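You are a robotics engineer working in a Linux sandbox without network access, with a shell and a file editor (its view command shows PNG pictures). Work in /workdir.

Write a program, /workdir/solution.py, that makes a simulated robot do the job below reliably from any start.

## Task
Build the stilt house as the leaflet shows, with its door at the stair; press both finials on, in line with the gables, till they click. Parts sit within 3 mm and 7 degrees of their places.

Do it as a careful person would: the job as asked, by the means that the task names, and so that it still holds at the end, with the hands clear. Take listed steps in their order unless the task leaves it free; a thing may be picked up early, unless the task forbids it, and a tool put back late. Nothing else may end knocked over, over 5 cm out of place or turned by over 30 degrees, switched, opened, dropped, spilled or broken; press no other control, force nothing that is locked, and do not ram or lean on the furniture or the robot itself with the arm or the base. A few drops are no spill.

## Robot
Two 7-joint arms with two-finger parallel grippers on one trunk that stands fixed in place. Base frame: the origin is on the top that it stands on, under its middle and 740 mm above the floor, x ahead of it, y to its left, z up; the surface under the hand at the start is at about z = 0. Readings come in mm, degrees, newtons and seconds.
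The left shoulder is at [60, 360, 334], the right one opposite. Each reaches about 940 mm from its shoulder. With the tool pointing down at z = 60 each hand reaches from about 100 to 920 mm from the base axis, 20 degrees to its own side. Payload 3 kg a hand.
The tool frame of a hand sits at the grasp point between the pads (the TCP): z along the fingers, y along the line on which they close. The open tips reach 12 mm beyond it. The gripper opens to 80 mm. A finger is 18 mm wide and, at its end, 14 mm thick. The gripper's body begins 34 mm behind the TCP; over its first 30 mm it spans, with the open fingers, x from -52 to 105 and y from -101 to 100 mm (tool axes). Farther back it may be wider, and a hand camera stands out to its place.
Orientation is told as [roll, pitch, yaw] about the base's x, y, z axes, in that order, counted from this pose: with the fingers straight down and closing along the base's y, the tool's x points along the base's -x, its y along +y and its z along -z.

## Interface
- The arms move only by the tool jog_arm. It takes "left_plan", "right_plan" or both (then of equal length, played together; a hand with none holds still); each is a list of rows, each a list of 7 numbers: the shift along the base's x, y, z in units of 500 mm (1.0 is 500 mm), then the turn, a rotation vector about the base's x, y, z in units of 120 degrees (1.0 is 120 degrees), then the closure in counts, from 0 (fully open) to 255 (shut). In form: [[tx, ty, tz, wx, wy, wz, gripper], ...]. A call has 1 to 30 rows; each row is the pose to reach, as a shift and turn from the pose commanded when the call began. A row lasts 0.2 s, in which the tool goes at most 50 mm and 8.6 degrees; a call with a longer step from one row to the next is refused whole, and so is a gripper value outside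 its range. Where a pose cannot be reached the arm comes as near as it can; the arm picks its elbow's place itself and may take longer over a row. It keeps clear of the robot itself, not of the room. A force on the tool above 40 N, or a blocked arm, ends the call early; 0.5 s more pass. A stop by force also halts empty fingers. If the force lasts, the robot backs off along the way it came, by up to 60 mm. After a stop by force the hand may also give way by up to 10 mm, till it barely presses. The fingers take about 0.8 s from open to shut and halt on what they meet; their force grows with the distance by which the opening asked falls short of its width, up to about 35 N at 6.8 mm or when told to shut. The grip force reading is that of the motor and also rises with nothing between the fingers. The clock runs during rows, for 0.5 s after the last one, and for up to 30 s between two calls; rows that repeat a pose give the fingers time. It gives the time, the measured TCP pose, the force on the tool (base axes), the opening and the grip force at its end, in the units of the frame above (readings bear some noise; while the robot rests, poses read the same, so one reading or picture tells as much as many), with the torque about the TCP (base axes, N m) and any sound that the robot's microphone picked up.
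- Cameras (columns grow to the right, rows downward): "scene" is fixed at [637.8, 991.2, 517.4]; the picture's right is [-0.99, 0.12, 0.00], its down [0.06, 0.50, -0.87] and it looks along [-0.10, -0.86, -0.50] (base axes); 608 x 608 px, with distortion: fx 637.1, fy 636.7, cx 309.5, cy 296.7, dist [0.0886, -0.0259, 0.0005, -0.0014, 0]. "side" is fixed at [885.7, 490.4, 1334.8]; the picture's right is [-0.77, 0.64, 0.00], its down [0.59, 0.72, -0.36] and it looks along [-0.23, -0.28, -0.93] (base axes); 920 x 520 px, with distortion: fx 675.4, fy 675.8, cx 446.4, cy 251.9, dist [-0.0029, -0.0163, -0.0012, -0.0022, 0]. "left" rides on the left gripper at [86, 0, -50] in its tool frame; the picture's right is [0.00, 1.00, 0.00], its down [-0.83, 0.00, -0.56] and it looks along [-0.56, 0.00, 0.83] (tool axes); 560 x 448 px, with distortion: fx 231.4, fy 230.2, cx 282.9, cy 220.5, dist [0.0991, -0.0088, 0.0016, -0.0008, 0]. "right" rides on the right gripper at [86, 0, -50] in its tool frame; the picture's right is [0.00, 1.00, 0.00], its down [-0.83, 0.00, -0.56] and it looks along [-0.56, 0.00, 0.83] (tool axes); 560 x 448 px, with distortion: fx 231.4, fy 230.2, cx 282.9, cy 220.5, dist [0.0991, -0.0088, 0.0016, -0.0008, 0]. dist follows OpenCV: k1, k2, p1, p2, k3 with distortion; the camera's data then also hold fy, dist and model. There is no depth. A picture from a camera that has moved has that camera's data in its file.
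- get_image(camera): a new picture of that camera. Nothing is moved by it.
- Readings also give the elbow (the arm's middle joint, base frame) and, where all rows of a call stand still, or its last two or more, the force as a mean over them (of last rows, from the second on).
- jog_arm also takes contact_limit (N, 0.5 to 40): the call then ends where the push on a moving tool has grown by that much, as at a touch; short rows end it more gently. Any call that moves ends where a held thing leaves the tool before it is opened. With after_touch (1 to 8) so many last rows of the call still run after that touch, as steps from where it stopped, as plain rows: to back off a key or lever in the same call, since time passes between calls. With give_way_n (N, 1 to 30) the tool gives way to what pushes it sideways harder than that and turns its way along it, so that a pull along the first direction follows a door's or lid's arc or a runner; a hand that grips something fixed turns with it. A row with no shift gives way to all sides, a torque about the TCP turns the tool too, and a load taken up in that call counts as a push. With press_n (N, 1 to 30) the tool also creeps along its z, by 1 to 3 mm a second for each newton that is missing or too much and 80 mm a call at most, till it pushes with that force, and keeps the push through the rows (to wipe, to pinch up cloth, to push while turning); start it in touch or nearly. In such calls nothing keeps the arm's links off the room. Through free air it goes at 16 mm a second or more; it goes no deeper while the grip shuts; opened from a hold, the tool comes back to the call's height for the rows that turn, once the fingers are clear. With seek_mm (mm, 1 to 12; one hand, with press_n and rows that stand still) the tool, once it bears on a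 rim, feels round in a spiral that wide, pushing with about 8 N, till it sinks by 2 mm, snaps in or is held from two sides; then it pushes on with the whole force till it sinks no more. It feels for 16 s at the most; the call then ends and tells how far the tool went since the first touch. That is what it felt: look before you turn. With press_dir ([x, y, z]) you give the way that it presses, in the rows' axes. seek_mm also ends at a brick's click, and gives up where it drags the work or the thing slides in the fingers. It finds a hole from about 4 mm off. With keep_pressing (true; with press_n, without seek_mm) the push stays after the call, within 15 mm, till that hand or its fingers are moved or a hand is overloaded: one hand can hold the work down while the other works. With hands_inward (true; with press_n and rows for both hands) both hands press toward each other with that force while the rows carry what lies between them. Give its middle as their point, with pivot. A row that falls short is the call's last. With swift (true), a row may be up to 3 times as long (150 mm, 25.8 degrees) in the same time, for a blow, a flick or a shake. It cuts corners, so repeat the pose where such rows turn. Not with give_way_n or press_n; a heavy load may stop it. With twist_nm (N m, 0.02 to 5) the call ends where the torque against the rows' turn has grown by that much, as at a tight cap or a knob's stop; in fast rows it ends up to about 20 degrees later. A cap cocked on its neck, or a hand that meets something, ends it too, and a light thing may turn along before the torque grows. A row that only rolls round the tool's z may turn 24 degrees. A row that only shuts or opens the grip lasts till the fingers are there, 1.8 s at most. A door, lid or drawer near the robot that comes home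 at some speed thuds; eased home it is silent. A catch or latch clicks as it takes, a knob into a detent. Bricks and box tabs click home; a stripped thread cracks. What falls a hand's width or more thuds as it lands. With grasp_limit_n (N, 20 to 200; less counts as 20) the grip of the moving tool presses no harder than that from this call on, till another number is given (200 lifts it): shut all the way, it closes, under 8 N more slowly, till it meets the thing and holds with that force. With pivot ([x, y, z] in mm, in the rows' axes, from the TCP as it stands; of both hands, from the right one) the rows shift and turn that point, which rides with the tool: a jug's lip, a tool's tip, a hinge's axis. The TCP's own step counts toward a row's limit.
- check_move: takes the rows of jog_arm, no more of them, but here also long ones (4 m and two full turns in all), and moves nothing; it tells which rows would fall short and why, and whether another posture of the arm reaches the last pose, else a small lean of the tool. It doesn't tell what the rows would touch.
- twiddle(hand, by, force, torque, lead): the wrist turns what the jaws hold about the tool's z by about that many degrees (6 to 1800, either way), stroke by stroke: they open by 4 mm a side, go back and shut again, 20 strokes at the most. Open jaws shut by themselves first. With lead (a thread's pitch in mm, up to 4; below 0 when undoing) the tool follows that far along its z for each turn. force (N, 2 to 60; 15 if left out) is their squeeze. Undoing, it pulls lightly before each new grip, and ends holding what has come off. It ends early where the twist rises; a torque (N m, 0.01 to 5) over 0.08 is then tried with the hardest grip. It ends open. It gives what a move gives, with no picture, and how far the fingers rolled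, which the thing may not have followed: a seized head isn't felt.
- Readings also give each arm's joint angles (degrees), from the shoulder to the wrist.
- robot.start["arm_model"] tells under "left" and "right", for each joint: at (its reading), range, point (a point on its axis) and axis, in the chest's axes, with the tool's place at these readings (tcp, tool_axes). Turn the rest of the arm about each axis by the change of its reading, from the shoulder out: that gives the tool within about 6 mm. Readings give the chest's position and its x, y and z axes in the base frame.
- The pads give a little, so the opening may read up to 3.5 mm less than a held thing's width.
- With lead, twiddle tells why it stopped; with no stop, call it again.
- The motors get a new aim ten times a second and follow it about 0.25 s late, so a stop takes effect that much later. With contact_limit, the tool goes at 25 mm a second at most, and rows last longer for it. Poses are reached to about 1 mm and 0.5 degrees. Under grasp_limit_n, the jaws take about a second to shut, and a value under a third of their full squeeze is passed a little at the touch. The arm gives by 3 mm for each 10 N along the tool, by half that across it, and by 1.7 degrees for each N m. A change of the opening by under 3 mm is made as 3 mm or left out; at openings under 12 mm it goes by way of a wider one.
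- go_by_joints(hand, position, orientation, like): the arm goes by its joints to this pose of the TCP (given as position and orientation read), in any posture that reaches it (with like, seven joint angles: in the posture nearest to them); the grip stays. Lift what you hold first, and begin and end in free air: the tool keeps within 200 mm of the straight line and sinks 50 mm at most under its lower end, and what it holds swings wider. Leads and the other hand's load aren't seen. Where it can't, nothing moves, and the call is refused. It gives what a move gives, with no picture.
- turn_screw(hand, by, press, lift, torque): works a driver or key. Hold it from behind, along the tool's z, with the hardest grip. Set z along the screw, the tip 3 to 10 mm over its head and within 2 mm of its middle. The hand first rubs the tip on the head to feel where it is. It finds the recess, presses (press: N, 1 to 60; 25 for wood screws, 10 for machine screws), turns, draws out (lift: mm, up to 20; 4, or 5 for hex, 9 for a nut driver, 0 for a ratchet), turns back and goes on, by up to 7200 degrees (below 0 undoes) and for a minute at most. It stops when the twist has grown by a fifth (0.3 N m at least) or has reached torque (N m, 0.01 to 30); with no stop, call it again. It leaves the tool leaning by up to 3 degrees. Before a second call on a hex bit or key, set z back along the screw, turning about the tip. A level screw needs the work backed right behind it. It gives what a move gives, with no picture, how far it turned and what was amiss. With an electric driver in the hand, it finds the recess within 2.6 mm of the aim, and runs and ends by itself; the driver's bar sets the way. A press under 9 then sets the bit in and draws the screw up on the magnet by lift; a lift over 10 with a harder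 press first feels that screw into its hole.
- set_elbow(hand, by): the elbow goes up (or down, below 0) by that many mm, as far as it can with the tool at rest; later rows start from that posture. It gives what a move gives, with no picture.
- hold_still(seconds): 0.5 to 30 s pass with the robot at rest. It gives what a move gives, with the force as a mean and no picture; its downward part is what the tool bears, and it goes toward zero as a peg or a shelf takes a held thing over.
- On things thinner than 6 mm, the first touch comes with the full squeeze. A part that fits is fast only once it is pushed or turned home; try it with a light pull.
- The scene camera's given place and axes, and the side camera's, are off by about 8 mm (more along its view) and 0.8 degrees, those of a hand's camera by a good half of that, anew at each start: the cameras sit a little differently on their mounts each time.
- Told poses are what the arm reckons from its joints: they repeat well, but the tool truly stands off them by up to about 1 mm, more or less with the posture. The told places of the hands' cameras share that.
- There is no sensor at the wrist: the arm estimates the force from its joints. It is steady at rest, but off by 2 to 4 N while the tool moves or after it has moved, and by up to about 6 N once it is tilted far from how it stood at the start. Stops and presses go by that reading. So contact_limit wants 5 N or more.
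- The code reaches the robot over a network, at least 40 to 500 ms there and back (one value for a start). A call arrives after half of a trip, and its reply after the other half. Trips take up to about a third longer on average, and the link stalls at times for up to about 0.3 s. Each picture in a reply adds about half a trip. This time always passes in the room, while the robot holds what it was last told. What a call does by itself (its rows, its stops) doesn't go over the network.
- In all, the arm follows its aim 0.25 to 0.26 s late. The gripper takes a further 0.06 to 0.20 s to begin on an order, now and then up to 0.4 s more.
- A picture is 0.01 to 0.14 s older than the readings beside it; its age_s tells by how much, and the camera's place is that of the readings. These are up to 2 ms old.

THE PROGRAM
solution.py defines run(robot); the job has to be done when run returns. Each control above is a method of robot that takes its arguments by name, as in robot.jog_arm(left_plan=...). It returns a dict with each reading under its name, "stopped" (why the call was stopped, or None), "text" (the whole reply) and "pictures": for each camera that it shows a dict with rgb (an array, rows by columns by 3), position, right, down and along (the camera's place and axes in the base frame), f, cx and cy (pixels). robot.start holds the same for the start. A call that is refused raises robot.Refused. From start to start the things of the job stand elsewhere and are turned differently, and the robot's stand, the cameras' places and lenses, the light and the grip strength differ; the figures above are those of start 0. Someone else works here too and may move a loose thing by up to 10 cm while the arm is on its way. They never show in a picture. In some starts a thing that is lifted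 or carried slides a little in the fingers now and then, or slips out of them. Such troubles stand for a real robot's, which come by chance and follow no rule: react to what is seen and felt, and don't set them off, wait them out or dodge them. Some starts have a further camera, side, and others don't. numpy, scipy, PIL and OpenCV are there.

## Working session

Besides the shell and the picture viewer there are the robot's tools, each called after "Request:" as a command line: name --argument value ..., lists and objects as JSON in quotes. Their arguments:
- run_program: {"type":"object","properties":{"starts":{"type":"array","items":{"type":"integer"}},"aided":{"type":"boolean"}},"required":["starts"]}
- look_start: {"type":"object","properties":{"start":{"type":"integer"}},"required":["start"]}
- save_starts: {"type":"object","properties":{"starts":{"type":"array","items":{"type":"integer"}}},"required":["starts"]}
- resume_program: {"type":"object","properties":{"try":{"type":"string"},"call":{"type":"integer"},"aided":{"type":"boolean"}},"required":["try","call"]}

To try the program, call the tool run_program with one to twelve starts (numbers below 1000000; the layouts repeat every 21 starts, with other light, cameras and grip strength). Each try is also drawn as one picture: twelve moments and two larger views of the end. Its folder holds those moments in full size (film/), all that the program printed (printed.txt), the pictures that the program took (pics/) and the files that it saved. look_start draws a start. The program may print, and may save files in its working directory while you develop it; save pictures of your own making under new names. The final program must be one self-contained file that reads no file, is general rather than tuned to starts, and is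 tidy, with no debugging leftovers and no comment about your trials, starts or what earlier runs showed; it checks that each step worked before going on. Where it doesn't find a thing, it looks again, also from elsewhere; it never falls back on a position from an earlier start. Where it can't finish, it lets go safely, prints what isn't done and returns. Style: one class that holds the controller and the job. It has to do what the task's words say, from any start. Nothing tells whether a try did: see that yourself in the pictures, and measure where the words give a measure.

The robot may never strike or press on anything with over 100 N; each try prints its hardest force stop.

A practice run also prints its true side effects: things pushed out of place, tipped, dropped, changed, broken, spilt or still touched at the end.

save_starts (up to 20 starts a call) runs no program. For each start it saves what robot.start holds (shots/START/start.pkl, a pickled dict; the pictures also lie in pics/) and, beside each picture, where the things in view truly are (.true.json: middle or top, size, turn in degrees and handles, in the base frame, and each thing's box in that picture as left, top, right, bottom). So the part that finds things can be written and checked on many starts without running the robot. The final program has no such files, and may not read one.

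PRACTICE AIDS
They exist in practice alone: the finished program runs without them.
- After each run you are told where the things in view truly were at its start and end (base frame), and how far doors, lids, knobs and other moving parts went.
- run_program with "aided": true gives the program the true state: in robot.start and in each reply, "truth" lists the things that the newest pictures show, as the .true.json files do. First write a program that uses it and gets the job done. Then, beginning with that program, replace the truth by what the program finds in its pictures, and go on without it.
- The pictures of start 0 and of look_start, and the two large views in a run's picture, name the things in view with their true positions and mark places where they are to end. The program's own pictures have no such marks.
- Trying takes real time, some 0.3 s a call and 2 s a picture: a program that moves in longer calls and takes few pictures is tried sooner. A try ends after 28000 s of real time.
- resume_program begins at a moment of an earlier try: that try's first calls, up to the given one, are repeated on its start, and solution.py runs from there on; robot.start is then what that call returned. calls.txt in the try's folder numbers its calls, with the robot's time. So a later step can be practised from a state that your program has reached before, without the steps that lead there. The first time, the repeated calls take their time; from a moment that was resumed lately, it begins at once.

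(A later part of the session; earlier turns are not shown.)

```bash
cd /workdir; cat src/p7_room* ; cat src/p8_plan*
```

```text
    # ------------------------------------------------------------------ keeping clear

    def standing(self, *left_out):
        """The things that no hand holds; a missing one is taken to be where it was last."""
        return self.without(self.things + self.missing,
                            [*left_out, *(arm.load for arm in self.arms.values())])

    @staticmethod
    def box_distances(boxes, points):
        """The distance of each column of points from the nearest of some boxes."""
        outside = np.maximum(boxes[:, 0, :, None] - points, points - boxes[:, 1, :, None])
        return np.sqrt((np.maximum(outside, 0) ** 2).sum(axis=1).min(axis=0))

    def box_gap(self, boxes, pose, things, most=25.0):
        """How far boxes in a pose's frame are from some things."""
        inverse = inv(pose)
        for thing in things:
            seen, doubt = inverse @ thing.pose, 3 if thing.kind == "leaflet" else 0
            middle = self.carry(seen, thing.shape.middle)
            reach = abs(seen[:3, :3]) @ thing.shape.half + most + doubt
            near = ((boxes[:, 0] < middle + reach) & (boxes[:, 1] > middle - reach)).all(axis=1)
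            if most > 0 and near.any():
                points = np.float32(seen[:3, :3]) @ thing.shape.cloud + np.float32(seen[:3, 3:])
                most = min(most, self.box_distances(np.float32(boxes[near]), points).min() - doubt)
        return most

    @staticmethod
    def least(boxes, pose, axis):
        """The least coordinate along one of the base's axes of boxes in a pose's frame."""
        row = pose[..., axis, :3]
        reach = row @ boxes.sum(axis=1).T - abs(row) @ (boxes[:, 1] - boxes[:, 0]).T
        return reach.min(axis=-1) / 2 + pose[..., axis, 3]

    def hand_gap(self, tool, opening, things, most=25.0):
        """How far a hand is from things, from the shoulders' columns and from what lies behind.

        The very tips of the fingers do not count: they may come down on what a flat part lies on.
        """
        boxes, feet = self.hand_boxes(opening), self.feet
        columns = self.box_distances(boxes, self.carry(inv(tool), feet[:, :3]).T) - feet[:, 3]
        boxes[:2, 1, 2] -= 2
        if self.least(boxes[:2], tool, 2) < 2:
            return 0
        gap = min(self.least(boxes[2:], tool, 2), self.least(boxes, tool, 0), columns.min())
        return self.box_gap(boxes, tool, things, min(gap, most))

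    def load_gap(self, shape, pose, things):
        """How far a carried part is from things and the table, less the way that it may slide."""
        box = np.array([[shape.middle - shape.half, shape.middle + shape.half]])
        height, slide = self.carry(pose, shape.corners)[:, 2].min(), min(0.4 * shape.radius, 20)
        return min(height, self.box_gap(box, pose, things, 25 + slide)) - slide

    def link_gap(self, arm, things):
        """How far an arm's links are from the table and from things."""
        balls = self.link_balls(arm)
        gap = (balls[:, 2] - balls[:, 3]).min()
        for thing in things:
            reach = norm(balls[:, :3] - self.middle(thing), axis=1) - thing.shape.radius
            near = balls[reach - balls[:, 3] < 25]
            if len(near):
                gap = min(gap, (cdist(near[:, :3], self.points(thing, 3)) - near[:, 3:]).min() - 5)
        return gap

    def gap_between(self, arm, other):
        first, second = self.arm_balls(arm), self.arm_balls(other)
        return (cdist(first[:, :3], second[:, :3]) - first[:, 3:] - second[:, 3]).min()

    def gap_to_things(self, arm, things):
        """How far an arm with its hand and load is from things."""
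        gaps = [self.hand_gap(arm.tool, arm.opening, things), self.link_gap(arm, things)]
        if arm.load:
            gaps.append(self.load_gap(arm.load.shape, arm.tool @ arm.grasp, things))
        return min(gaps)

    def gap(self, arm):
        """How far an arm with its hand and load is from all else."""
        return min(self.gap_to_things(arm, self.standing()), self.gap_between(arm, self.other(arm)))

    @staticmethod
    def leeway(arm, joints):
        """How far the joint nearest to a limit is from it."""
        return abs(arm.limits - joints[:, None]).min()

    def stance(self, arm, tool, **changes):
        """An arm as it would stand with its tool at a pose, or None if it does not reach it.

        An arm that holds a part may go a little farther than one that has yet to choose its grip.
        """
        shift, turn = self.difference(arm.tool, tool)
        near, grace = arm.load and norm(shift) < 120 and norm(turn) < 20, 2 * bool(arm.load)
        joints = self.solve(arm, tool, arm.joints, 15) if near else self.posture_for(arm, tool)
        if joints is None or self.leeway(arm, joints) < (2.5 if near else 5 - grace):
            return None
        strain = max(14 - abs(arm.limits[6] - joints[6]).min(), abs(joints[2]) - 40, abs(joints[4]) - 120)
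        return self.changed(arm, tool=tool, joints=joints, **changes) if near or strain < 2 * grace else None

    def following(self, arm, poses):
        """An arm as it would stand at each of these poses in turn, as far as it gets."""
        joints, least = arm.joints, min(2.3, self.leeway(arm, arm.joints))
        for pose in poses:
            joints = self.solve(arm, pose, joints)
            if joints is None or self.leeway(arm, joints) < least:
                return
            yield self.changed(arm, tool=pose, joints=joints)

    def follow(self, arm, poses):
        """An arm's stances at all these poses, or None if it falls short."""
        stances = list(self.following(arm, poses))
        return stances if len(stances) == len(poses) else None

    def porches(self, stance):
        """Poses by way of which a tool may come or go: straight above, or upright and well out."""
        tool, shoulder = stance.tool, stance.points[0, :2]
        out = tool[:2, 3] - shoulder
        place = (*(shoulder + self.unit(out) * np.clip(norm(out), 400, 600)), tool[2, 3])
        upright = self.pose(place, (0, 0, self.twist(self.TOOL_DOWN, tool))) @ self.TOOL_DOWN
        for height in (170, 240, 310, 390):
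            above, beside = (self.raised(pose, max(0, height - pose[2, 3])) for pose in (tool, upright))
            yield from ([above], [above, beside], [beside])

    def clear_run(self, start, poses, gap):
        """An arm's stances at these poses for as long as it stays clear by a measure.

        An arm that starts in a tight spot has to gain room as it goes.
        """
        slack = gap(start) - 1

        def is_clear(stance):
            return gap(stance) > min(self.TRAVEL_GAP - 3, slack + 0.2 * norm((stance.tool - start.tool)[:2]))

        return list(itertools.takewhile(is_clear, self.following(start, poses)))

    def leg(self, start, corners, gap):
        """Stances a row apart on a clear way through corners, resting at each; or None."""
        stances = [start]
        for corner in corners:
            last = stances[-1]
            if not np.allclose(last.tool, corner, atol=0.01):
                poses = self.arc(last, last.tool, corner, self.twist(last.tool, corner))
                way = self.clear_run(last, poses, gap)
                if len(way) < len(poses):
                    return None
                stances += way + way[-1:]
        return stances

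    def may_swing(self, stance, joints):
        """Whether an arm has room to change into another posture with its tool where it is."""
        count = int(abs(joints - stance.joints).max() / 8) + 2
        for passing in np.linspace(stance.joints, joints, count):
            tool = self.chain(stance, passing)[0]
            if (norm((tool - stance.tool)[:, 3]) > 120 or
                    self.gap(self.changed(stance, tool=tool, joints=passing)) < self.TRAVEL_GAP + 6):
                return False
        untried = all(norm((stance.tool - vain)[:, 3]) > 80 for vain in stance.vain[-4:])
        return untried and stance.tool[2, 3] > 160

    def crossing(self, leaving, coming):
        """The legs that join a way out to a way in, which is given from its end; or None.

        The arm's posture drifts as it goes. So the way between is followed from both its ends,
        and where they meet the arm changes from the one posture into the other.
        """
        here, there = leaving[-1], coming[-1]
        twist, bearable = self.twist(here.tool, there.tool), min(14, self.leeway(there, coming[0].joints) - 2)
        for turn in (twist, twist - 360 * np.sign(twist)):
            poses = [here.tool] + self.arc(here, here.tool, there.tool, turn)
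            ahead = self.clear_run(here, poses, self.gap)
            behind = self.clear_run(there, poses[::-1], self.gap)
            shared = range(len(poses) - len(behind), len(ahead))
            for k in sorted({shared[n * (len(shared) - 1) // 2] for n in range(3) if shared}):
                first = leaving + ahead[:k + 1]
                second = behind[:len(poses) - k][::-1] + coming[::-1]
                before, after = first[-1], second[0]
                drift = abs(before.joints - after.joints).max()
                if drift < bearable and self.keeps_to(before, second):
                    return [first + second[1:]]
                if drift < 150 and self.keeps_to(after, second) and self.may_swing(before, after.joints):
                    return [first, second]
        return None

    def keeps_to(self, start, stances):
        """Whether an arm that follows the tool of these stances ends in about the last one's posture."""
        way = self.follow(start, [stance.tool for stance in stances])
        return way is not None and abs(way[-1].joints - stances[-1].joints).max() < 14

    def route(self, arm, goal):
        """A clear way to a stance, as legs of stances with a change of posture between; or None."""
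        ends = (arm, self.changed(arm, tool=goal.tool, joints=goal.joints))
        if self.gap(ends[1]) < 8:
            return None
        porches = [[[]] + list(self.porches(end)) for end in ends]
        way = functools.cache(lambda end, k: self.leg(ends[end], porches[end][k], self.gap))
        pairs = itertools.product(*(range(len(each)) for each in porches))
        pairs = sorted(pairs, key=lambda pair: max(pair) + 2 * abs(pair[0] - pair[1]))
        usable = ((way(0, out), way(1, back)) for out, back in pairs if way(0, out) and way(1, back))
        return next(filter(None, itertools.starmap(self.crossing, itertools.islice(usable, 25))), None)

    def try_travel(self, arm, goal):
        """Takes an arm to a stance if there is a clear way. Tells whether it got there."""
        legs = goal and self.route(arm, goal)
        return bool(legs) and all(
            (leg is legs[0] or self.change_posture(arm, leg[0].joints))
            and self.jog(arm, self.paced(arm, [each.tool for each in leg])) for leg in legs)

    def paced(self, arm, poses):
        """Poses a row apart that lead a tool through these. A part is carried at a gentle pace."""
        poses = list(itertools.dropwhile(lambda pose: np.allclose(pose, arm.tool, atol=0.01), poses))
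        step = self.CARRYING_SHIFT if arm.load else self.ROW_SHIFT
        return [pose for ends in zip([arm.tool] + poses, poses) for pose in self.line(*ends, step)]

    def park(self, arm, *others):
        """Takes an arm up and out to its own side, if it can be, clear of some stances of the other."""
        side = np.sign(arm.points[0, 1])
        stances = (self.stance(arm, self.pose((x, side * y, 320)) @ self.TOOL_DOWN)
                   for x, y in ((480, 440), (420, 540), (560, 380), (330, 700)))
        stances = sorted(filter(None, stances),
                         key=lambda stance: any(self.gap_between(stance, other) < 25 for other in others))
        return any(self.try_travel(arm, stance) for stance in stances)

    def travel(self, arm, goal):
        """Takes an arm to a stance, after sending the other arm aside if need be."""
        for aside in (None, self.other(arm), arm, self.other(arm)):
            if aside:
                self.park(aside, *[goal] * (aside is not arm))
            if self.try_travel(arm, goal):
                return
        arm.vain.append(goal.tool)
        raise RuntimeError(f"the {arm.name} hand finds no way")

    # ------------------------------------------------------------------ choosing grips

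    def bite(self, shape, tool, width):
        """How far a part reaches onto the pads from their rims, on the worse of its sides."""
        x, y, z = self.carry(inv(tool), shape.cloud.T).T
        depths = np.minimum(9 - abs(x), 12 - z)
        return min(depths[side * y > width / 2 - 1].max(initial=0) for side in (-1, 1))

    def grasps(self, shape):
        """The ways to hold a part: the tool's pose on it, the width and a cost for each.

        A small part may also be taken with the corners of the pads, by a hand that lies far over.
        """
        if shape.grasps is None:
            shape.grasps = []
            part = Record(kind="part", shape=shape, pose=np.eye(4))
            first, _, usual, _ = shape.pinches[0]
            for point, axis, width, backs, *surcharge in shape.pinches:
                pinch = self.pose(point)
                across = np.cross(axis, (1, 0, 0)) if axis[2] else (0, 0, -1)
                pinch[:3, :3] = np.transpose([np.cross(axis, across), axis, across])
                holds = [(angle, (0, 0, -back)) for angle in range(0, 360, 10) for back in backs]
                if shape.radius < 27:
                    holds += [(angle + 90 * k, (6.5, 0, -9.5)) for angle in (40, 45, 50) for k in range(4)]
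                for (angle, offset), flip in itertools.product(holds, (0, 180)):
                    tool = pinch @ self.pose(turn=(0, angle, 0)) @ self.spun(flip) @ self.pose(offset)
                    bite = self.bite(shape, tool, width)
                    if bite > 2.4 and all(self.box_gap(self.hand_boxes(width + slack), tool, [part], 3) > gap
                                          for slack, gap in ((6, 1.8), (1, 0.3))):
                        cost = (3 * offset[0] - offset[2] + 0.3 * norm(np.subtract(point, first))
                                + 2 * abs(width - usual) + 15 * max(0, 4.5 - bite) + sum(surcharge))
                        shape.grasps.append(Record(tool=tool, width=width, rough=False, cost=cost))
        return shape.grasps

    def rough_grasps(self, thing):
        """Grips across a small part as it lies, from any side. The pads will turn it as they shut."""
        places = list(dict.fromkeys(tuple(pinch[0]) for pinch in thing.shape.pinches))
        places = self.carry(thing.pose, np.array(places[:3])) if thing.shape.radius < self.SMALL else []
        fingers, grasps = self.hand_boxes(10)[:2], []
        for place, yaw, lean, back in itertools.product(places, range(0, 360, 15), range(-60, 61, 15),
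                                                        (3, 7, 10)):
            tool = (self.pose(place, (0, 0, yaw)) @ self.pose(turn=(0, lean, 0))
< truncated lines 272-434 >
...   from_house = norm(spots - self.board.pose[:2, 3], axis=1) - thing.shape.radius
        costs = (0.2 * abs(spots[:, 0] - 540) + 0.05 * abs(spots[:, 1] - 350)
                 - np.minimum(room, 80) - 0.7 * np.minimum(from_house, 290))
        best = []
        for count, usable in ((3, room > 10), (5, (room > 10) & (spots[:, 1] < 0))):
            for spot in spots[usable][np.argsort(costs[usable])]:
                if len(best) < count and all(norm(spot - other) > 70 for other in best):
                    best.append(spot)
        return best

    def lying_poses(self, thing, spot, rest):
        """A part on the table at a spot, with the same side up as in a rest and turned every way."""
        parts = [self.changed(thing, pose=self.spun(yaw) @ rest) for yaw in range(0, 360, 30)]
        return [self.moved(part.pose, (*(spot - self.middle(part)[:2]), -self.lowest(part)))
                for part in parts]

    @contextlib.contextmanager
    def supposing(self, things, pose):
        """Takes parts to lie at another pose for a while."""
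        poses, loads = [thing.pose for thing in things], [arm.load for arm in self.arms.values()]
        for thing in things:
            thing.pose = pose
            if holder := self.holder(thing):
                holder.load = None
        yield
        for thing, start in zip(things, poses):
            thing.pose = start
        for arm, load in zip(self.arms.values(), loads):
            arm.load = load

    def plan_aside(self, thing, rest, suits=lambda: True, height=0, grasps=None):
        """A move that lays a part in a rest at a free spot where it suits; or None."""
        known = {}
        for spot in self.free_spots(thing):
            poses = [self.raised(pose, height) for pose in self.lying_poses(thing, spot, rest)]
            while poses and (plan := self.plan_move(thing, poses, grasps, known=known)):
                plan.pose = poses.pop(plan.index)
                with self.supposing([thing], plan.pose):
                    if suits():
                        return plan
        return None

    # ------------------------------------------------------------------ drawing a fallen part out

    def hookings(self, thing):
        """Arms and tool poses with room to set a corner of shut fingers into a window; the handiest first."""
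        things, found = self.standing(thing), []
        turns = np.array([self.spun(yaw) @ self.pose(turn=(roll, lean, 0)) @ self.TOOL_DOWN
                          for yaw in range(0, 360, 15) for lean in (-56, -38, -20, 20, 38, 56)
                          for roll in (-28, -13, 13, 28)])
        corners = np.einsum("nij,nj->ni", turns[:, :3, :3], -np.sign(turns[:, 2, :3]) * (9, 14, 12))
        for x in thing.shape.hooks:
            tools = turns.copy()
            tools[:, :3, 3] = self.carry(thing.pose, np.array([x, 0, 28])) + (0, 0, 2.5) - corners
            found += [(cost + 0.5 * abs(x), arm, tool) for arm in self.arms.values()
                      for cost, tool in zip(self.awkwardness(arm, tools, 65), tools) if cost < np.inf]
        return [(arm, tool) for _, arm, tool in sorted(found, key=lambda each: each[0])
                if abs(tool[:3, 2] @ thing.pose[:3, 1]) > 0.45
                and all(self.hand_gap(self.over(tool, height), 0, things, 6) > 3
                        for height in (0, 12, 30, 60))]

    def overlap(self, thing, pose, others):
        """How many points of a part at a pose lie within other things; a touch at its sides is none."""
        points = self.carry(pose, thing.shape.cloud.T[::2])
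        points[:, :2] += 2.5 * self.unit(self.carry(pose, thing.shape.middle)[:2] - points[:, :2])
        return sum(self.within(each, points).sum() for each in others)

    def ledges(self, things):
        """The low, flat things that a fallen part may lie on."""
        return [each for each in things if each.kind in ("board", *self.RACKS)]

    def levels(self, points, things):
        """The heights of the tops of things, or else of the table, over the places of some points."""
        shares = self.free_share(points.mean(axis=0) + (0, 0, 1e4), points * (1, 1, 0), things)
        return np.maximum(0, 1e4 * (1 - shares))

    def laid_flat(self, thing):
        """The pose of a part on the table right below it, on the side that it has most nearly down."""
        axes = np.vstack([thing.pose[:3, :3].T, -thing.pose[:3, :3].T])
        turn = Rotation.align_vectors((0, 0, 1), axes[axes[:, 2].argmax()])[0].as_rotvec(degrees=True)
        return self.lying_poses(thing, self.middle(thing)[:2], self.pose(turn=turn) @ thing.pose)[0]

    def free_slides(self, thing, below):
        """Shifts by which a part may slide: on and off what is below it, but not onto another ledge."""
        things, place = self.without(self.standing(thing), below), self.middle(thing)[:2]
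        checks = [(self.raised(thing.pose, 4), things),
                  (self.raised(self.laid_flat(thing), 4), self.ledges(things))]
        allowed = [self.overlap(thing, *check) for check in checks]
        margin = min(30, self.from_edge(place) - 1)
        for heading in range(0, 360, 15):
            for length in range(5, 211, 5):
                shift = length * self.spun(heading)[:3, 0]
                overlaps = [self.overlap(thing, self.moved(pose, shift), others) for pose, others in checks]
                if np.greater(overlaps, allowed).any() or self.from_edge(place + shift[:2]) < margin:
                    break
                if length % 30 == 0:
                    yield shift

    def slides(self, thing):
        """Shifts that bring a part to where it can be gripped, or else more into the open; the best first."""
        things, flat, found = self.standing(thing), self.laid_flat(thing), []
        sunk = self.raised(thing.pose, -3)
        below = [each for each in self.ledges(things) if self.overlap(thing, sunk, [each]) > 3]
        tall = np.vstack([self.points(each, 5) for each in things])
        tall = tall[tall[:, 2] > 40, :2]
        for shift in self.free_slides(thing, below):
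            part = self.changed(thing, pose=self.moved(flat, shift))
            level = self.levels(self.points(part, 4), below).max()
            tipping = level - self.levels(self.middle(part)[None], below)[0]
            part.pose = self.raised(part.pose, level)
            with self.supposing([thing], part.pose):
                plan = self.plan_move(thing, [part.pose])
            room, new_room = cdist([self.middle(each)[:2] for each in (thing, part)], tall).min(axis=1)
            if plan or new_room > room + 8:
                cost = plan.cost + 3 * level + 6 * tipping if plan else 1000 - 2 * new_room
                found.append((cost + 0.4 * norm(shift), self.middle(part) - self.middle(thing)))
        return [shift for _, shift in sorted(found, key=lambda each: each[0])]

    def plan_drag(self, thing):
        """A way to draw a fallen wall or gable by a window to a better place; or None."""
        hookings, things, known = self.hookings(thing), self.standing(thing), {}
        for shift in self.slides(thing) if hookings else []:
            for k, (arm, tool) in enumerate(hookings):
                poses = self.line(tool, self.moved(tool, shift * (1, 1, 0)), 10) + [self.moved(tool, shift)]
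                if all(self.hand_gap(pose, 0, things, 6) > 3 for pose in poses[::-1]):
                    grasp = Record(tool=inv(thing.pose) @ tool, width=0)
                    start = self.once(known, k, self.access, arm, thing, thing.pose, grasp, 0)
                    end = start and self.access(arm, thing, self.moved(thing.pose, shift), grasp, 0)
                    if end and self.keeps_to(start.low, [end.low]):
                        return Record(arm=arm, grasp=grasp, pick=start, place=end, cost=0)
        return None

    # ------------------------------------------------------------------ from hand to hand

    def hands_fit(self, first, second, least=5):
        """Whether two hands can hold a part in these grips, and each come and go along its fingers."""
        boxes = [self.hand_boxes(min(grasp.width + self.PASSING_SLACK, self.FULL_OPENING))
                 for grasp in (first, second)]
        edges = [(each[:, :1] + self.CUBE_EDGES * (each[:, 1:] - each[:, :1])).reshape(-1, 3)
                 for each in boxes]
        for backs in ((0, 0), (25, 0), (0, 25), (60, 0), (0, 60)):
            tools = [grasp.tool @ self.pose((0, 0, -back)) for grasp, back in zip((first, second), backs)]
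            for k in (0, 1):
                points = self.carry(inv(tools[k]) @ tools[1 - k], edges[1 - k])
                if self.box_distances(np.float32(boxes[k]), np.float32(points.T)).min() < least:
                    return False
        return True

    def meeting_poses(self, thing, options):
        """Poses of a part in the air, with each of two hands on its own side of it; the handiest first."""
        sides = [np.sign(option.arm.points[0, 1]) for option in options]
        across = sum(side * option.grasp.tool[:3, 2] for side, option in zip(sides, options))
        level = self.pose(turn=Rotation.align_vectors((0, -1, 0), across)[0].as_rotvec(degrees=True))
        poses = [self.pose(place, (0, 0, yaw)) @ self.pose(turn=(0, roll, 0))
                 for place in ((560, -100, 250), (560, 100, 280), (600, 0, 330))
                 for yaw in (0, -25, 25) for roll in range(0, 360, 30)]
        poses = np.array(poses) @ level @ self.pose(-thing.shape.middle)
        costs = sum(self.awkwardness(option.arm, poses @ option.grasp.tool, 110) for option in options)
        costs += self.random.uniform(0, 30, len(poses))
        return [poses[k] for k in np.argsort(costs)[:40] if costs[k] < np.inf]

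    def meeting(self, thing, options, pose):
        """For each of two arms its stance with the part at a pose, and backed away from it; or None."""
        things, stances = self.standing(thing), []
        for option in options:
            tool = pose @ option.grasp.tool
            near = self.stance(option.arm, tool, load=thing, grasp=inv(option.grasp.tool),
                               opening=min(option.grasp.width + self.PASSING_SLACK, self.FULL_OPENING))
            away = self.line(tool, tool @ self.pose((0, 0, -80 - thing.shape.radius)))
            way = near and self.follow(self.changed(near, load=None), away)
            if not way or min(self.gap_to_things(each, things) for each in [near] + way) < 20:
                return None
            stances.append(Record(near=near, away=way[-1]))
        for one, other in (stances, stances[::-1]):
            if (self.gap_between(one.near, other.away) < self.TRAVEL_GAP
                    or not self.has_porch(one.near, things) or not self.has_porch(one.away, things)):
                return None
        return stances

    def distinct(self, options, count):
        """The first so many options with another arm or another grip each."""
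        best = {}
        for option in itertools.takewhile(lambda _: len(best) < count, options):
            best.setdefault((option.arm.name, id(option.grasp)), option)
        return list(best.values())

    def plan_pass(self, thing, goals):
        """A way to bring a part to one of the goals by passing it from hand to hand, or None."""
        holder, grasps, known = self.holder(thing), self.grasps(thing.shape), {}
        arms = list(self.arms.values())
        if holder:
            firsts = [Record(arm=holder, grasp=self.present_grasp(holder), cost=0)]
        else:
            free = self.has_headroom(thing, thing.pose)
            firsts = self.distinct(self.options(thing, [thing.pose], arms, grasps, known), 200 * free)
        seconds = self.distinct(self.options(thing, goals, self.without(arms, [holder]), grasps, known),
                                400 * bool(firsts))
        pairs = [(first, second) for first in firsts for second in seconds if first.arm is not second.arm]
        pairs.sort(key=lambda pair: pair[0].cost + pair[1].cost
                   + 80 * pair[0].grasp.tool[:3, 2] @ pair[1].grasp.tool[:3, 2])
        usable = ((first, second) for first, second in pairs[:6000]
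                  if self.hands_fit(first.grasp, second.grasp) and self.in_reach(thing, second, known)
                  and (holder or self.in_reach(thing, first, known)))
        for pair in itertools.islice(usable, 25):
            for pose in self.meeting_poses(thing, pair):
                if stances := self.meeting(thing, pair, pose):
                    return Record(first=pair[0], second=pair[1], giving=stances[0], taking=stances[1])
        return None

    # ------------------------------------------------------------------ the watching hand

    def watch_worth(self, watcher, worker, thing):
        """How much a watching camera adds to what the working hand's own camera sees of a part."""
        view = self.imagined_view(watcher, worker)
        weights = self.visible_edges(view, thing, [thing] + self.standing())[3]
        rays = self.unit(np.array([self.camera(view)[:3, 3], self.carry(worker.tool, self.CAMERA_PLACE)])
                         - self.middle(thing))
        return weights.sum() * norm(np.cross(*rays)) / norm(self.camera(view)[:3, 3] - self.middle(thing))

    def post_watcher(self, thing, access, height, *others):
        """Takes the other hand to where it sees a part that is held that high over a low stance.

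        It keeps clear of the working arm's stances in that access and in the others.
        """
        worker = self.changed(access.low, tool=self.raised(access.low.tool, height))
        thing = self.changed(thing, pose=worker.tool @ worker.grasp)
        stances = [stance for each in (access, *others) for stance in (each.low, each.top)]
        watcher, posts = self.other(worker), []
        side = np.sign(watcher.points[0, 1])
        tools = [self.view_pose(self.middle(thing), distance, -side * heading, dip)
                 for heading in range(-10, 191, 20) for distance in (250, 300, 370, 450)
                 for dip in (12, 28, 42)]
        for stance in [watcher] + [self.stance(watcher, tool) for tool in tools]:
            if (stance and abs(stance.joints[4]) < 110
                    and min(self.gap_between(stance, each) for each in stances) > 30
                    and self.hand_gap(stance.tool, stance.opening, self.standing()) > 20
                    and self.link_gap(stance, self.standing()) > 20):
                tried = any(norm((stance.tool - vain)[:, 3]) < 130 for vain in watcher.vain[-2:])
                favour = 0.2 if tried else 1.5 if stance is watcher else 1
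                posts.append((favour * self.watch_worth(stance, worker, thing), stance))
        for _, stance in sorted(posts, key=lambda post: -post[0])[:8]:
            if self.try_travel(watcher, stance):
                return
        self.park(watcher, *stances)
```

```bash
cd /workdir; sed -n 42,212p src/p8_plan.py
```

```text
                                                        (3, 7, 10)):
            tool = (self.pose(place, (0, 0, yaw)) @ self.pose(turn=(0, lean, 0))
                    @ self.TOOL_DOWN @ self.pose((0, 0, -back)))
            tool = self.raised(tool, max(0, self.lowest(thing) + 1 - self.least(fingers, tool, 2)))
            x, y, z = self.carry(inv(tool), self.points(thing)).T
            between = y[(abs(x) < 12) & (z < 14)]
            if len(between):
                low, high = between.min(), between.max()
                grasps.append(Record(tool=inv(thing.pose) @ tool @ self.pose((0, (low + high) / 2, 0)),
                                     width=high - low, rough=True, cost=3 * (high - low) + back ** 2))
        return grasps

    def over(self, tool, height):
        """A tool on its way up from a grip; if it closes aslant or lies low, it first backs out."""
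        low = tool[2, 3] < 22.5 and tool[2, 2] > -0.8
        back = min(height, 70 if low else 30 if abs(tool[2, 1]) > 0.1 else 0)
        return self.raised(tool @ self.pose((0, 0, -back)), height - back)

    def room_at(self, thing, pose, grasp, slacks, held):
        """A cost for how tight and how blind it is to come down on a part at a pose, and the best opening.

        A part that is held already is taken as it sits, even if it touches the hand.
        """
        tool, things, least = pose @ grasp.tool, self.standing(thing), 0.5 if held else 2
        part, best = self.changed(thing, pose=pose), (np.inf, None)
        for slack in slacks:
            opening, gap = min(grasp.width + 2 * slack, self.FULL_OPENING), np.inf
            for height in (0, 12, 30, 60):
                passing, own = self.over(tool, height), [] if held and not height else [part]
                gap = min(gap, self.hand_gap(passing, opening, things, most=10))
                if gap < least or self.box_gap(self.hand_boxes(opening), passing, own, most=2) < 0.9 * least:
                    break
            else:
                best = min(best, (max(0, 9 - gap) ** 2 + 1.5 * (slacks[-1] - slack), opening))
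            if gap < least:
                break
        cost, opening = best
        if opening:
            camera = self.carry(self.raised(tool, 12), self.CAMERA_PLACE)
            points = self.carry(self.raised(pose, 12), thing.shape.skin[:40, :3])
            cost += 300 * max(0, np.mean(self.free_share(camera, points, things) < 1) - 0.15)
        return cost, opening

    def has_headroom(self, thing, pose):
        """Whether a part at a pose is free to go straight up; holes and slots may hold it."""
        points = self.carry(pose, thing.shape.cloud.T[::4])
        middle = self.carry(pose, thing.shape.middle)
        points[:, :2] += 2.5 * self.unit(middle[:2] - points[:, :2])
        return all(self.free_share(middle + (0, 0, 1e4), points + (0, 0, 3 if self.is_loose(other) else 15),
                                   [other]).min() > 1 for other in self.standing(thing))

    def is_loose(self, thing):
        return not thing.seat and thing.kind not in ("board", *self.FIXTURES)

    def has_porch(self, stance, things):
        """Whether an arm can leave a stance by some porch, and come back to it."""
        gap = functools.partial(self.gap_to_things, things=things)
        ways = (self.leg(stance, corners, gap) for corners in self.porches(stance))
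        return any(way and self.keeps_to(way[-1], way[::-1]) for way in ways)

    def access(self, arm, thing, pose, grasp, opening):
        """An arm's stances at a part with this pose and clear above it, or None if it has none."""
        tool, things = pose @ grasp.tool, self.standing(thing)
        stance = self.stance(arm, tool, opening=opening, load=thing, grasp=inv(grasp.tool))
        if not stance:
            return None
        for rise in range(30, 200, 10):
            top = self.over(tool, rise)
            if min(self.hand_gap(top, opening, things + [self.changed(thing, pose=pose)]),
                   self.load_gap(thing.shape, top @ stance.grasp, things)) >= self.TRAVEL_GAP:
                break
        way, least = self.follow(stance, self.line(tool, top)), self.TRAVEL_GAP - 2 * bool(arm.load)
        if (way and min(self.link_gap(each, things) for each in [stance] + way) >= least
                and self.has_porch(way[-1], things)):
            return Record(low=stance, top=way[-1], rise=rise)
        return None

    def awkwardness(self, arm, tools, most_lean):
        """Costs for poses that grow with lean and turn, across the robot's middle, and with each vain try."""
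        leans = self.lean(tools, (0, 0, -1))
        costs = (leans ** 1.5 / 8 + 0.02 * abs(self.twist(self.TOOL_DOWN, tools))
                 + 0.15 * np.maximum(0, -tools[..., 1, 3] * np.sign(arm.points[0, 1])))
        for vain in arm.vain:
            near = norm(tools[..., :2, 3] - vain[:2, 3], axis=-1) < 60
            costs += 30 * near * (norm((tools - vain)[..., :3, :3], axis=(-2, -1)) < 0.5)
        return np.where((leans < most_lean) & (self.least(self.hand_boxes(10), tools, 2) > -1), costs, np.inf)

    def holder(self, thing):
        return next((arm for arm in self.arms.values() if arm.load is thing), None)

    @staticmethod
    def once(known, key, method, *arguments):
        """What a method gives; it is worked out only the first time, and kept in known."""
        if key not in known:
            known[key] = method(*arguments)
        return known[key]

    def options(self, thing, goals, arms, grasps, known, picking=False, dearest=np.inf):
        """Arms, grips and goals that leave room to set a part down, and if picking, to pick it up.

        They come by rising cost. Room is checked, and adds to the cost, only as they come up.
        """
        tools, queue = np.array([grasp.tool for grasp in grasps]), []
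        for side, arm in enumerate(arms):
            costs = self.awkwardness(arm, np.array(goals)[:, None] @ tools, 95)
            costs += [grasp.cost for grasp in grasps]
            costs += self.awkwardness(arm, thing.pose @ tools, 65) if picking else 0
            queue += [(costs[index, k], side, index, k, None) for index, k in np.argwhere(costs < dearest)]
        heapq.heapify(queue)
        while queue and queue[0][0] < dearest:
            cost, side, index, k, ends = heapq.heappop(queue)
            arm, grasp = arms[side], grasps[k]
            if ends:
                yield Record(arm=arm, grasp=grasp, index=index, cost=cost, ends=ends)
                continue
            ends = []
            for pose, slacks in [(thing.pose, (2.5, 4, 7, 10))] * picking + [(goals[index], (3, 5, 8))]:
                if cost < dearest:
                    key = slacks, grasp.width, (pose @ grasp.tool + 0.013).round(1).tobytes()
                    tightness, opening = self.once(known, key, self.room_at, thing, pose, grasp, slacks,
                                                   bool(arm.load))
                    cost += tightness
                    ends.append((key, pose, opening))
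            if cost < dearest:
                heapq.heappush(queue, (cost, side, index, k, ends))

    def in_reach(self, thing, option, known):
        """Whether the arm gets to both ends of an option; its stances there are then added to it."""
        found = []
        for key, pose, opening in option.ends:
            found.append(self.once(known, (key, option.arm.name), self.access, option.arm, thing,
                                   pose, option.grasp, opening))
            if not found[-1]:
                return False
        option.pick, option.place = found[0], found[-1]
        return True

    def present_grasp(self, arm):
        return Record(tool=inv(arm.grasp), width=arm.width, cost=0)

    def plan_move(self, thing, goals, grasps=None, dearest=np.inf, known=None):
        """The cheapest way for one hand to bring a part to one of the goals, or None."""
        holder, known = self.holder(thing), {} if known is None else known
        if holder:
            options = self.options(thing, goals, [holder], [self.present_grasp(holder)], known)
        elif self.has_headroom(thing, thing.pose) and self.has_headroom(thing, goals[0]):
            options = self.options(thing, goals, list(self.arms.values()),
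                                   grasps or self.grasps(thing.shape), known, True, dearest)
        else:
            return None
        return next((option for option in options if self.in_reach(thing, option, known)), None)

    # ------------------------------------------------------------------ laying a part aside

    def from_edge(self, spots):
        """How far spots lie within the part of the table that the things first stood on."""
        return np.minimum(spots - self.table[0], self.table[1] - spots).min(axis=-1)

    def free_spots(self, thing):
        """A few spots on the table with room for a part: the handiest on the left, then on the right."""
        spots = np.mgrid[330:720:30, -300:600:30].reshape(2, -1).T.astype(float)
        spots = spots[self.from_edge(spots) > norm(thing.shape.half[:2]) + 20]
        others = np.vstack([self.points(each, 5)[:, :2] for each in self.standing(thing)])
        room = cdist(spots, others).min(axis=1) - norm(thing.shape.half[:2])
        from_house = norm(spots - self.board.pose[:2, 3], axis=1) - thing.shape.radius
        costs = (0.2 * abs(spots[:, 0] - 540) + 0.05 * abs(spots[:, 1] - 350)
                 - np.minimum(room, 80) - 0.7 * np.minimum(from_house, 290))
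        best = []
        for count, usable in ((3, room > 10), (5, (room > 10) & (spots[:, 1] < 0))):
            for spot in spots[usable][np.argsort(costs[usable])]:
                if len(best) < count and all(norm(spot - other) > 70 for other in best):
```

```bash
cd /workdir; cat src/p92_job.py; cat src/p0_head.py
```

```text
    # ------------------------------------------------------------------ the job

    def make_seats(self):
        """The leaflet's steps: each part, what bears it, its place there, and how deep it goes in."""
        steps = [("stilt", "board", (x, y, 6), 0, 12) for y in (44, 2) for x in (-44, 44)]
        steps += [("floor", "board", (0, 23, 66), 0, 11),
                  ("window wall", "floor", (0, 35.5, 8), 0, 8),
                  ("door wall", "floor", (0, -35.5, 8), 0, 8),
                  ("gable", "floor", (-59.5, 0, 8), 90, 8), ("gable", "floor", (59.5, 0, 8), 90, 8),
                  ("jar", "board", (47, -62, 13), 0, 5), ("stair", "board", (0, -53.5, 13), 0, 5),
                  ("roof", "floor", (0, 0, 40.3), 0, 12),
                  ("finial", "roof", (-57, 0, 82), 0, 8), ("finial", "roof", (57, 0, 82), 0, 8)]
        return [Record(kind=kind, base=self.of_kind(base)[0], entry=entry, clicked=False, mishaps=0,
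                       pose=self.pose(place, (0, 0, yaw))) for kind, base, place, yaw, entry in steps]

    def of_kind(self, kind):
        return [thing for thing in self.things if thing.kind == kind]

    def twins(self, seat):
        """The ways in which a part may go into its seat; a finial first goes on loose, turned anyhow."""
        if seat.kind == "finial":
            return [self.pose((0, 0, 2.5), (0, 0, yaw)) for yaw in range(0, 360, 20)]
        return self.shapes[seat.kind].twins

    def goals(self, seat):
        return [self.home(seat) @ twin for twin in self.twins(seat)]

    def lay_aside(self, thing, plan):
        if not self.holder(thing):
            self.pick(thing, plan)
        self.put_down(plan)

    def pass_on(self, thing, plan):
        """Hands a part over; one that lies is only picked up, and measured for a new plan."""
        if self.holder(thing):
            self.hand_over(plan)
        else:
            self.pick(thing, plan.first)
            self.measure_load(plan.first.arm, [self.look(plan.first.arm)])

    def plan_regrip(self, thing, goals):
        """A move that lays a part down so that one hand can then bring it to a goal, or None."""
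        known = {}
        return self.plan_aside(thing, self.first_rests(thing.kind)[0],
                               lambda: self.plan_move(thing, goals, None, self.FAIR_COST, known))

    def plan_tumble(self, thing):
        """A move that turns a small part which is upside down half way back, onto a side; or None."""
        sides = [self.pose(turn=tilt * axis) for tilt in (-72, 72, -105, 105) for axis in np.eye(3)[:2]
                 if thing.shape.radius < self.SMALL and self.lean(thing.pose) > max(99, abs(tilt) + 20)]
        return next(filter(None, (self.plan_aside(thing, side) for side in sides)), None)

    def can_lift(self, thing):
        return self.plan_move(thing, [thing.pose], self.grasps(thing.shape) + self.rough_grasps(thing))

    def clear_neighbour(self, thing, goals):
        """Lays aside a loose part that hinders another one, where it lies or at its goal."""
        places = np.array([self.middle(thing), goals[0][:3, 3]])
        loose = sorted(filter(self.is_loose, self.standing(thing)),
                       key=lambda each: cdist(self.corners(each), places).min())
        stuck = not self.can_lift(thing)
        for count in range(1, 6 if stuck else 3):
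            with self.supposing(loose[:count], self.pose((0, 0, -1000))):
                helps = self.can_lift(thing) if stuck else (
                    self.plan_move(thing, goals, dearest=self.FAIR_COST) or self.plan_regrip(thing, goals))
            for other in loose[count - 1::-1] if helps else []:
                least = cdist([self.middle(other)], places).min() + 50
                if plan := self.plan_aside(other, other.pose,
                                           lambda: cdist([self.middle(other)], places).min() > least):
                    self.lay_aside(other, plan)
                    return True
        return False

    def set_down(self, arm):
        """Frees a hand. Its part is laid down as it was laid out if that can be done, or else as it hangs."""
        thing = arm.load
        if plan := self.plan_aside(thing, self.first_rests(thing.kind)[0]):
            self.put_down(plan)
            return
        for height in (0, 10, 25):
            if plan := self.plan_aside(thing, self.TOOL_DOWN @ arm.grasp, height=height):
                self.put_down(plan)
                self.lose(thing, "had to be laid down as it hung")
        raise RuntimeError(f"there is no room for the {thing.kind}")

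    def empty_hands(self):
        for arm in self.arms.values():
            if arm.load:
                self.set_down(arm)

    def make_way(self, thing, goals):
        """Does one thing toward bringing a part to a goal, if one hand cannot do that at once."""
        holder = self.holder(thing)
        if (holder or thing.astray) and (plan := self.plan_pass(thing, goals)):
            self.pass_on(thing, plan)
        elif plan := self.plan_regrip(thing, goals):
            self.lay_aside(thing, plan)
        elif holder:
            self.set_down(holder)
        elif plan := self.plan_tumble(thing):
            self.lay_aside(thing, plan)
            self.lose(thing, "had to be laid on its side")
        elif thing.astray and (plan := self.plan_aside(thing, thing.pose)):
            self.lay_aside(thing, plan)
        elif thing.astray and (plan := self.plan_drag(thing)):
            self.drag(thing, plan)
        elif thing.astray and (plan := self.plan_aside(thing, thing.pose, grasps=self.rough_grasps(thing))):
            self.lay_aside(thing, plan)
            self.lose(thing, "had to be fetched out")
        elif not self.clear_neighbour(thing, goals):
            if not (plan := self.plan_pass(thing, goals)):
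                return False
            self.pass_on(thing, plan)
        return True

    def candidates(self, seat):
        """The parts for a seat: one that is held, at first one that lies on the board, or else all."""
        things = [thing for thing in self.of_kind(seat.kind) if not thing.seat]
        things.sort(key=lambda thing: (thing.astray, -thing.pose[0, 3]))
        on_board = [thing for thing in things if thing.astray and seat.mishaps < 4
                    and abs(self.carry(inv(self.board.pose), self.middle(thing))[:2]).max() < 110]
        return [thing for thing in things if self.holder(thing)] or on_board or things

    def choose(self, seat):
        """A part for a seat and a plan for it, after making way for it if need be."""
        dearest = self.FAIR_COST
        for rounds_left in range(10, -1, -1):
            things, goals = self.candidates(seat), self.goals(seat)
            for thing in things:
                if plan := self.plan_move(thing, goals, dearest=dearest):
                    return thing, plan
            if dearest == np.inf:
                break
            if rounds_left < 2 or not any(self.make_way(thing, goals) for thing in things):
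                dearest = np.inf
        seat.mishaps += 3
        self.empty_hands()
        self.lose(things[0], "cannot be gripped")

    def fill(self, seat):
        """Brings a part into a seat while the other hand watches, and checks that it sits."""
        thing, plan = self.choose(seat)
        twin = self.twins(seat)[plan.index]
        if not self.holder(thing):
            self.post_watcher(thing, plan.place, seat.entry + 7, plan.pick)
            self.pick(thing, plan)
        seat.clicked = False
        self.insert(plan.arm, seat, twin)
        self.check_seat(plan.arm, thing)

    def occupant(self, seat):
        return next((thing for thing in self.things if thing.seat is seat), None)

    def open_seats(self):
        return [seat for seat in self.seats
                if not self.occupant(seat) or (seat.kind == "finial" and not seat.clicked)]

    def work_on(self, seat):
        """Does what is next for a seat. After a mishap the job goes on from how things then are."""
        try:
            if seat.mishaps % 3 == 2:
                self.empty_hands()
            if self.occupant(seat):
                self.press_on(self.occupant(seat), seat)
            else:
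                self.fill(seat)
        except (RuntimeError, self.robot.Refused) as mishap:
            seat.mishaps += 1
            if seat.mishaps > 11:
                raise
            print(f"Trying again: {mishap}.")
        self.find_missing()

    def inspect(self):
        """Looks at the finished house from all round."""
        views = self.look_about(self.middle(self.board) + (0, 0, 90), 290, 40, 3)
        self.check_things(self.house(), views)
        self.find_missing()

    def centre_roof(self):
        """Draws the roof back by a finial if it stands off its seat."""
        for seat in self.seats[:-3:-1] * 2:
            if not self.open_seats() and norm(self.roof_slip()) > 0.7:
                self.work_on(seat)

    def build(self):
        """Does the leaflet's steps in their order, until a look at the house finds nothing amiss."""
        self.take_stock()
        self.seats = self.make_seats()
        for _ in range(3):
            while seats := self.open_seats():
                self.work_on(seats[0])
            self.centre_roof()
            self.inspect()
            if not self.open_seats():
                return
        raise RuntimeError("parts keep leaving their seats")

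    def clear_hands(self):
        """Sets down what a hand still holds, and takes both hands away."""
        for _ in range(3):
            with contextlib.suppress(RuntimeError, self.robot.Refused):
                self.empty_hands()
        for arm in self.arms.values():
            with contextlib.suppress(RuntimeError, self.robot.Refused):
                self.back_off(arm)
                self.park(arm)

    def run(self):
        try:
            self.build()
        except (RuntimeError, self.robot.Refused) as trouble:
            left = ", ".join(seat.kind for seat in self.open_seats()) if self.seats else "all parts"
            print(f"Not done, since {trouble}. Not in place: {left or 'nothing that is known of'}.")
        self.clear_hands()


def run(robot):
    StiltHouseBuilder(robot).run()
"""Builds the stilt house with two arms and their hand cameras.

Every part is known by its shape. Its place is found by laying that shape over the pictures;
grips and ways are then chosen so that hands and arms stay clear of all that stands about.
Lengths are in mm, angles in degrees, and a pose is a 4 x 4 matrix in the base frame.
"""
import contextlib
import functools
import heapq
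import itertools
from types import SimpleNamespace as Record

import cv2
import numpy as np
from numpy.linalg import inv, norm
from scipy.ndimage import maximum_filter, uniform_filter
from scipy.spatial import ConvexHull
from scipy.spatial.distance import cdist
from scipy.spatial.transform import Rotation


class StiltHouseBuilder:
    """The controller of both arms, and the job that it does.

    It works with these kinds of records:
      thing   a part or a fixture: its kind, shape and pose, the seat it is in, and whether it went astray
      seat    a step of the leaflet: the kind of part, the thing that bears it, and its pose there
      arm     an arm's model, joints and tool, with its load; a stance is an arm as it would stand
      view    a picture with its camera
      grasp   the tool's pose on a part, with the width between the pads
      access  an arm's stances low at a part and clear above it
      plan    an arm and a grasp, with the accesses to pick a part up and to set it down
    A mishap raises RuntimeError. That ends the attempt, and the job goes on from what is then seen.
    """

    HANDS = ("left", "right")
    TOOL_DOWN = np.diag([-1.0, 1.0, -1.0, 1.0])
    CAMERA_PLACE = np.array([86.0, 0.0, -50.0])
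    CAMERA_AXIS = np.array([-0.56, 0.0, 0.83])
    FULL_OPENING = 80.0
    # The ranges of hue and of saturation, and the most brightness, where the table counts as white.
    TINTS = {"any": (0, 0, 1, 0, 0), "grey": (-60, 300, 0, 0.16, 2), "pale": (28, 65, 0.12, 0.33, 2),
             "green": (80, 135, 0.2, 1, 2), "teal": (140, 195, 0.2, 1, 2), "red": (-12, 12, 0.4, 1, 2),
             "clay": (8, 31, 0.28, 0.9, 2), "brown": (10, 62, 0.27, 0.8, 0.66),
             "tan": (30, 39.5, 0.3, 0.55, 2), "yellow": (38, 52, 0.36, 1, 2)}
    COLOURS = list(TINTS)
    RACKS = {"wall rack": ("window wall", "door wall", "gable", "gable"), "stilt rack": ("stilt",) * 4}
    FIXTURES = (*RACKS, "leaflet")
    # Whence each hand looks over its side: the point aimed at, distance, heading and dip.
    OUTLOOKS = {"right": [((500, -170, 0), 400, 10, 72), ((520, -170, 0), 400, 90, 65),
                          ((490, -130, 0), 420, 160, 58)],
                "left": [((580, 430, 0), 400, 0, 75), ((600, 450, 0), 400, -70, 80),
                         ((520, 200, 0), 420, -90, 70), ((320, 430, 0), 420, -170, 62),
                         ((330, 130, 50), 420, -160, 60)]}
    # Points along the edges of a unit cube.
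    CUBE_EDGES = np.array([np.roll((share, a, b), k) for a in (0, 1) for b in (0, 1)
                           for k in range(3) for share in np.linspace(0, 1, 30)])
    DEPTH_GRID = 4  # pixels to a cell of a depth map
    LEAST_MERIT = 0.35  # from which a part counts as made out in the pictures
    SHALLOW = (9.6, 10.4, 11.2, 12)  # how far the tool stays back from a flat part held by its edges
    SMALL = 45  # the radius up to which a part may be tumbled, or gripped anyhow
    FAIR_COST = 150  # from which it is better to lay a part down and grip it anew
    NUDGES = (0, 0, 1.5, -1.5)  # how far aside of its aim, along the pads, a part is set in at each try
    PASSING_SLACK = 12  # how much wider than a part the fingers open when it goes from hand to hand
    TRAVEL_GAP = 14.0  # the room that an arm on its way keeps to all else
    ROW_SHIFT, CARRYING_SHIFT, ROW_TURN = 45.0, 16.0, 8.0  # the longest steps from row to row

    def __init__(self, robot):
        self.robot = robot
        self.random = np.random.default_rng(0)
        self.shapes = self.make_shapes()
        self.arms = {hand: self.make_arm(hand) for hand in self.HANDS}
        self.feet = self.foot_balls()
        self.things, self.missing, self.seats = [], [], []
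        self.board = self.table = None
        self.clicked = False
        self.note_readings(robot.start)
```

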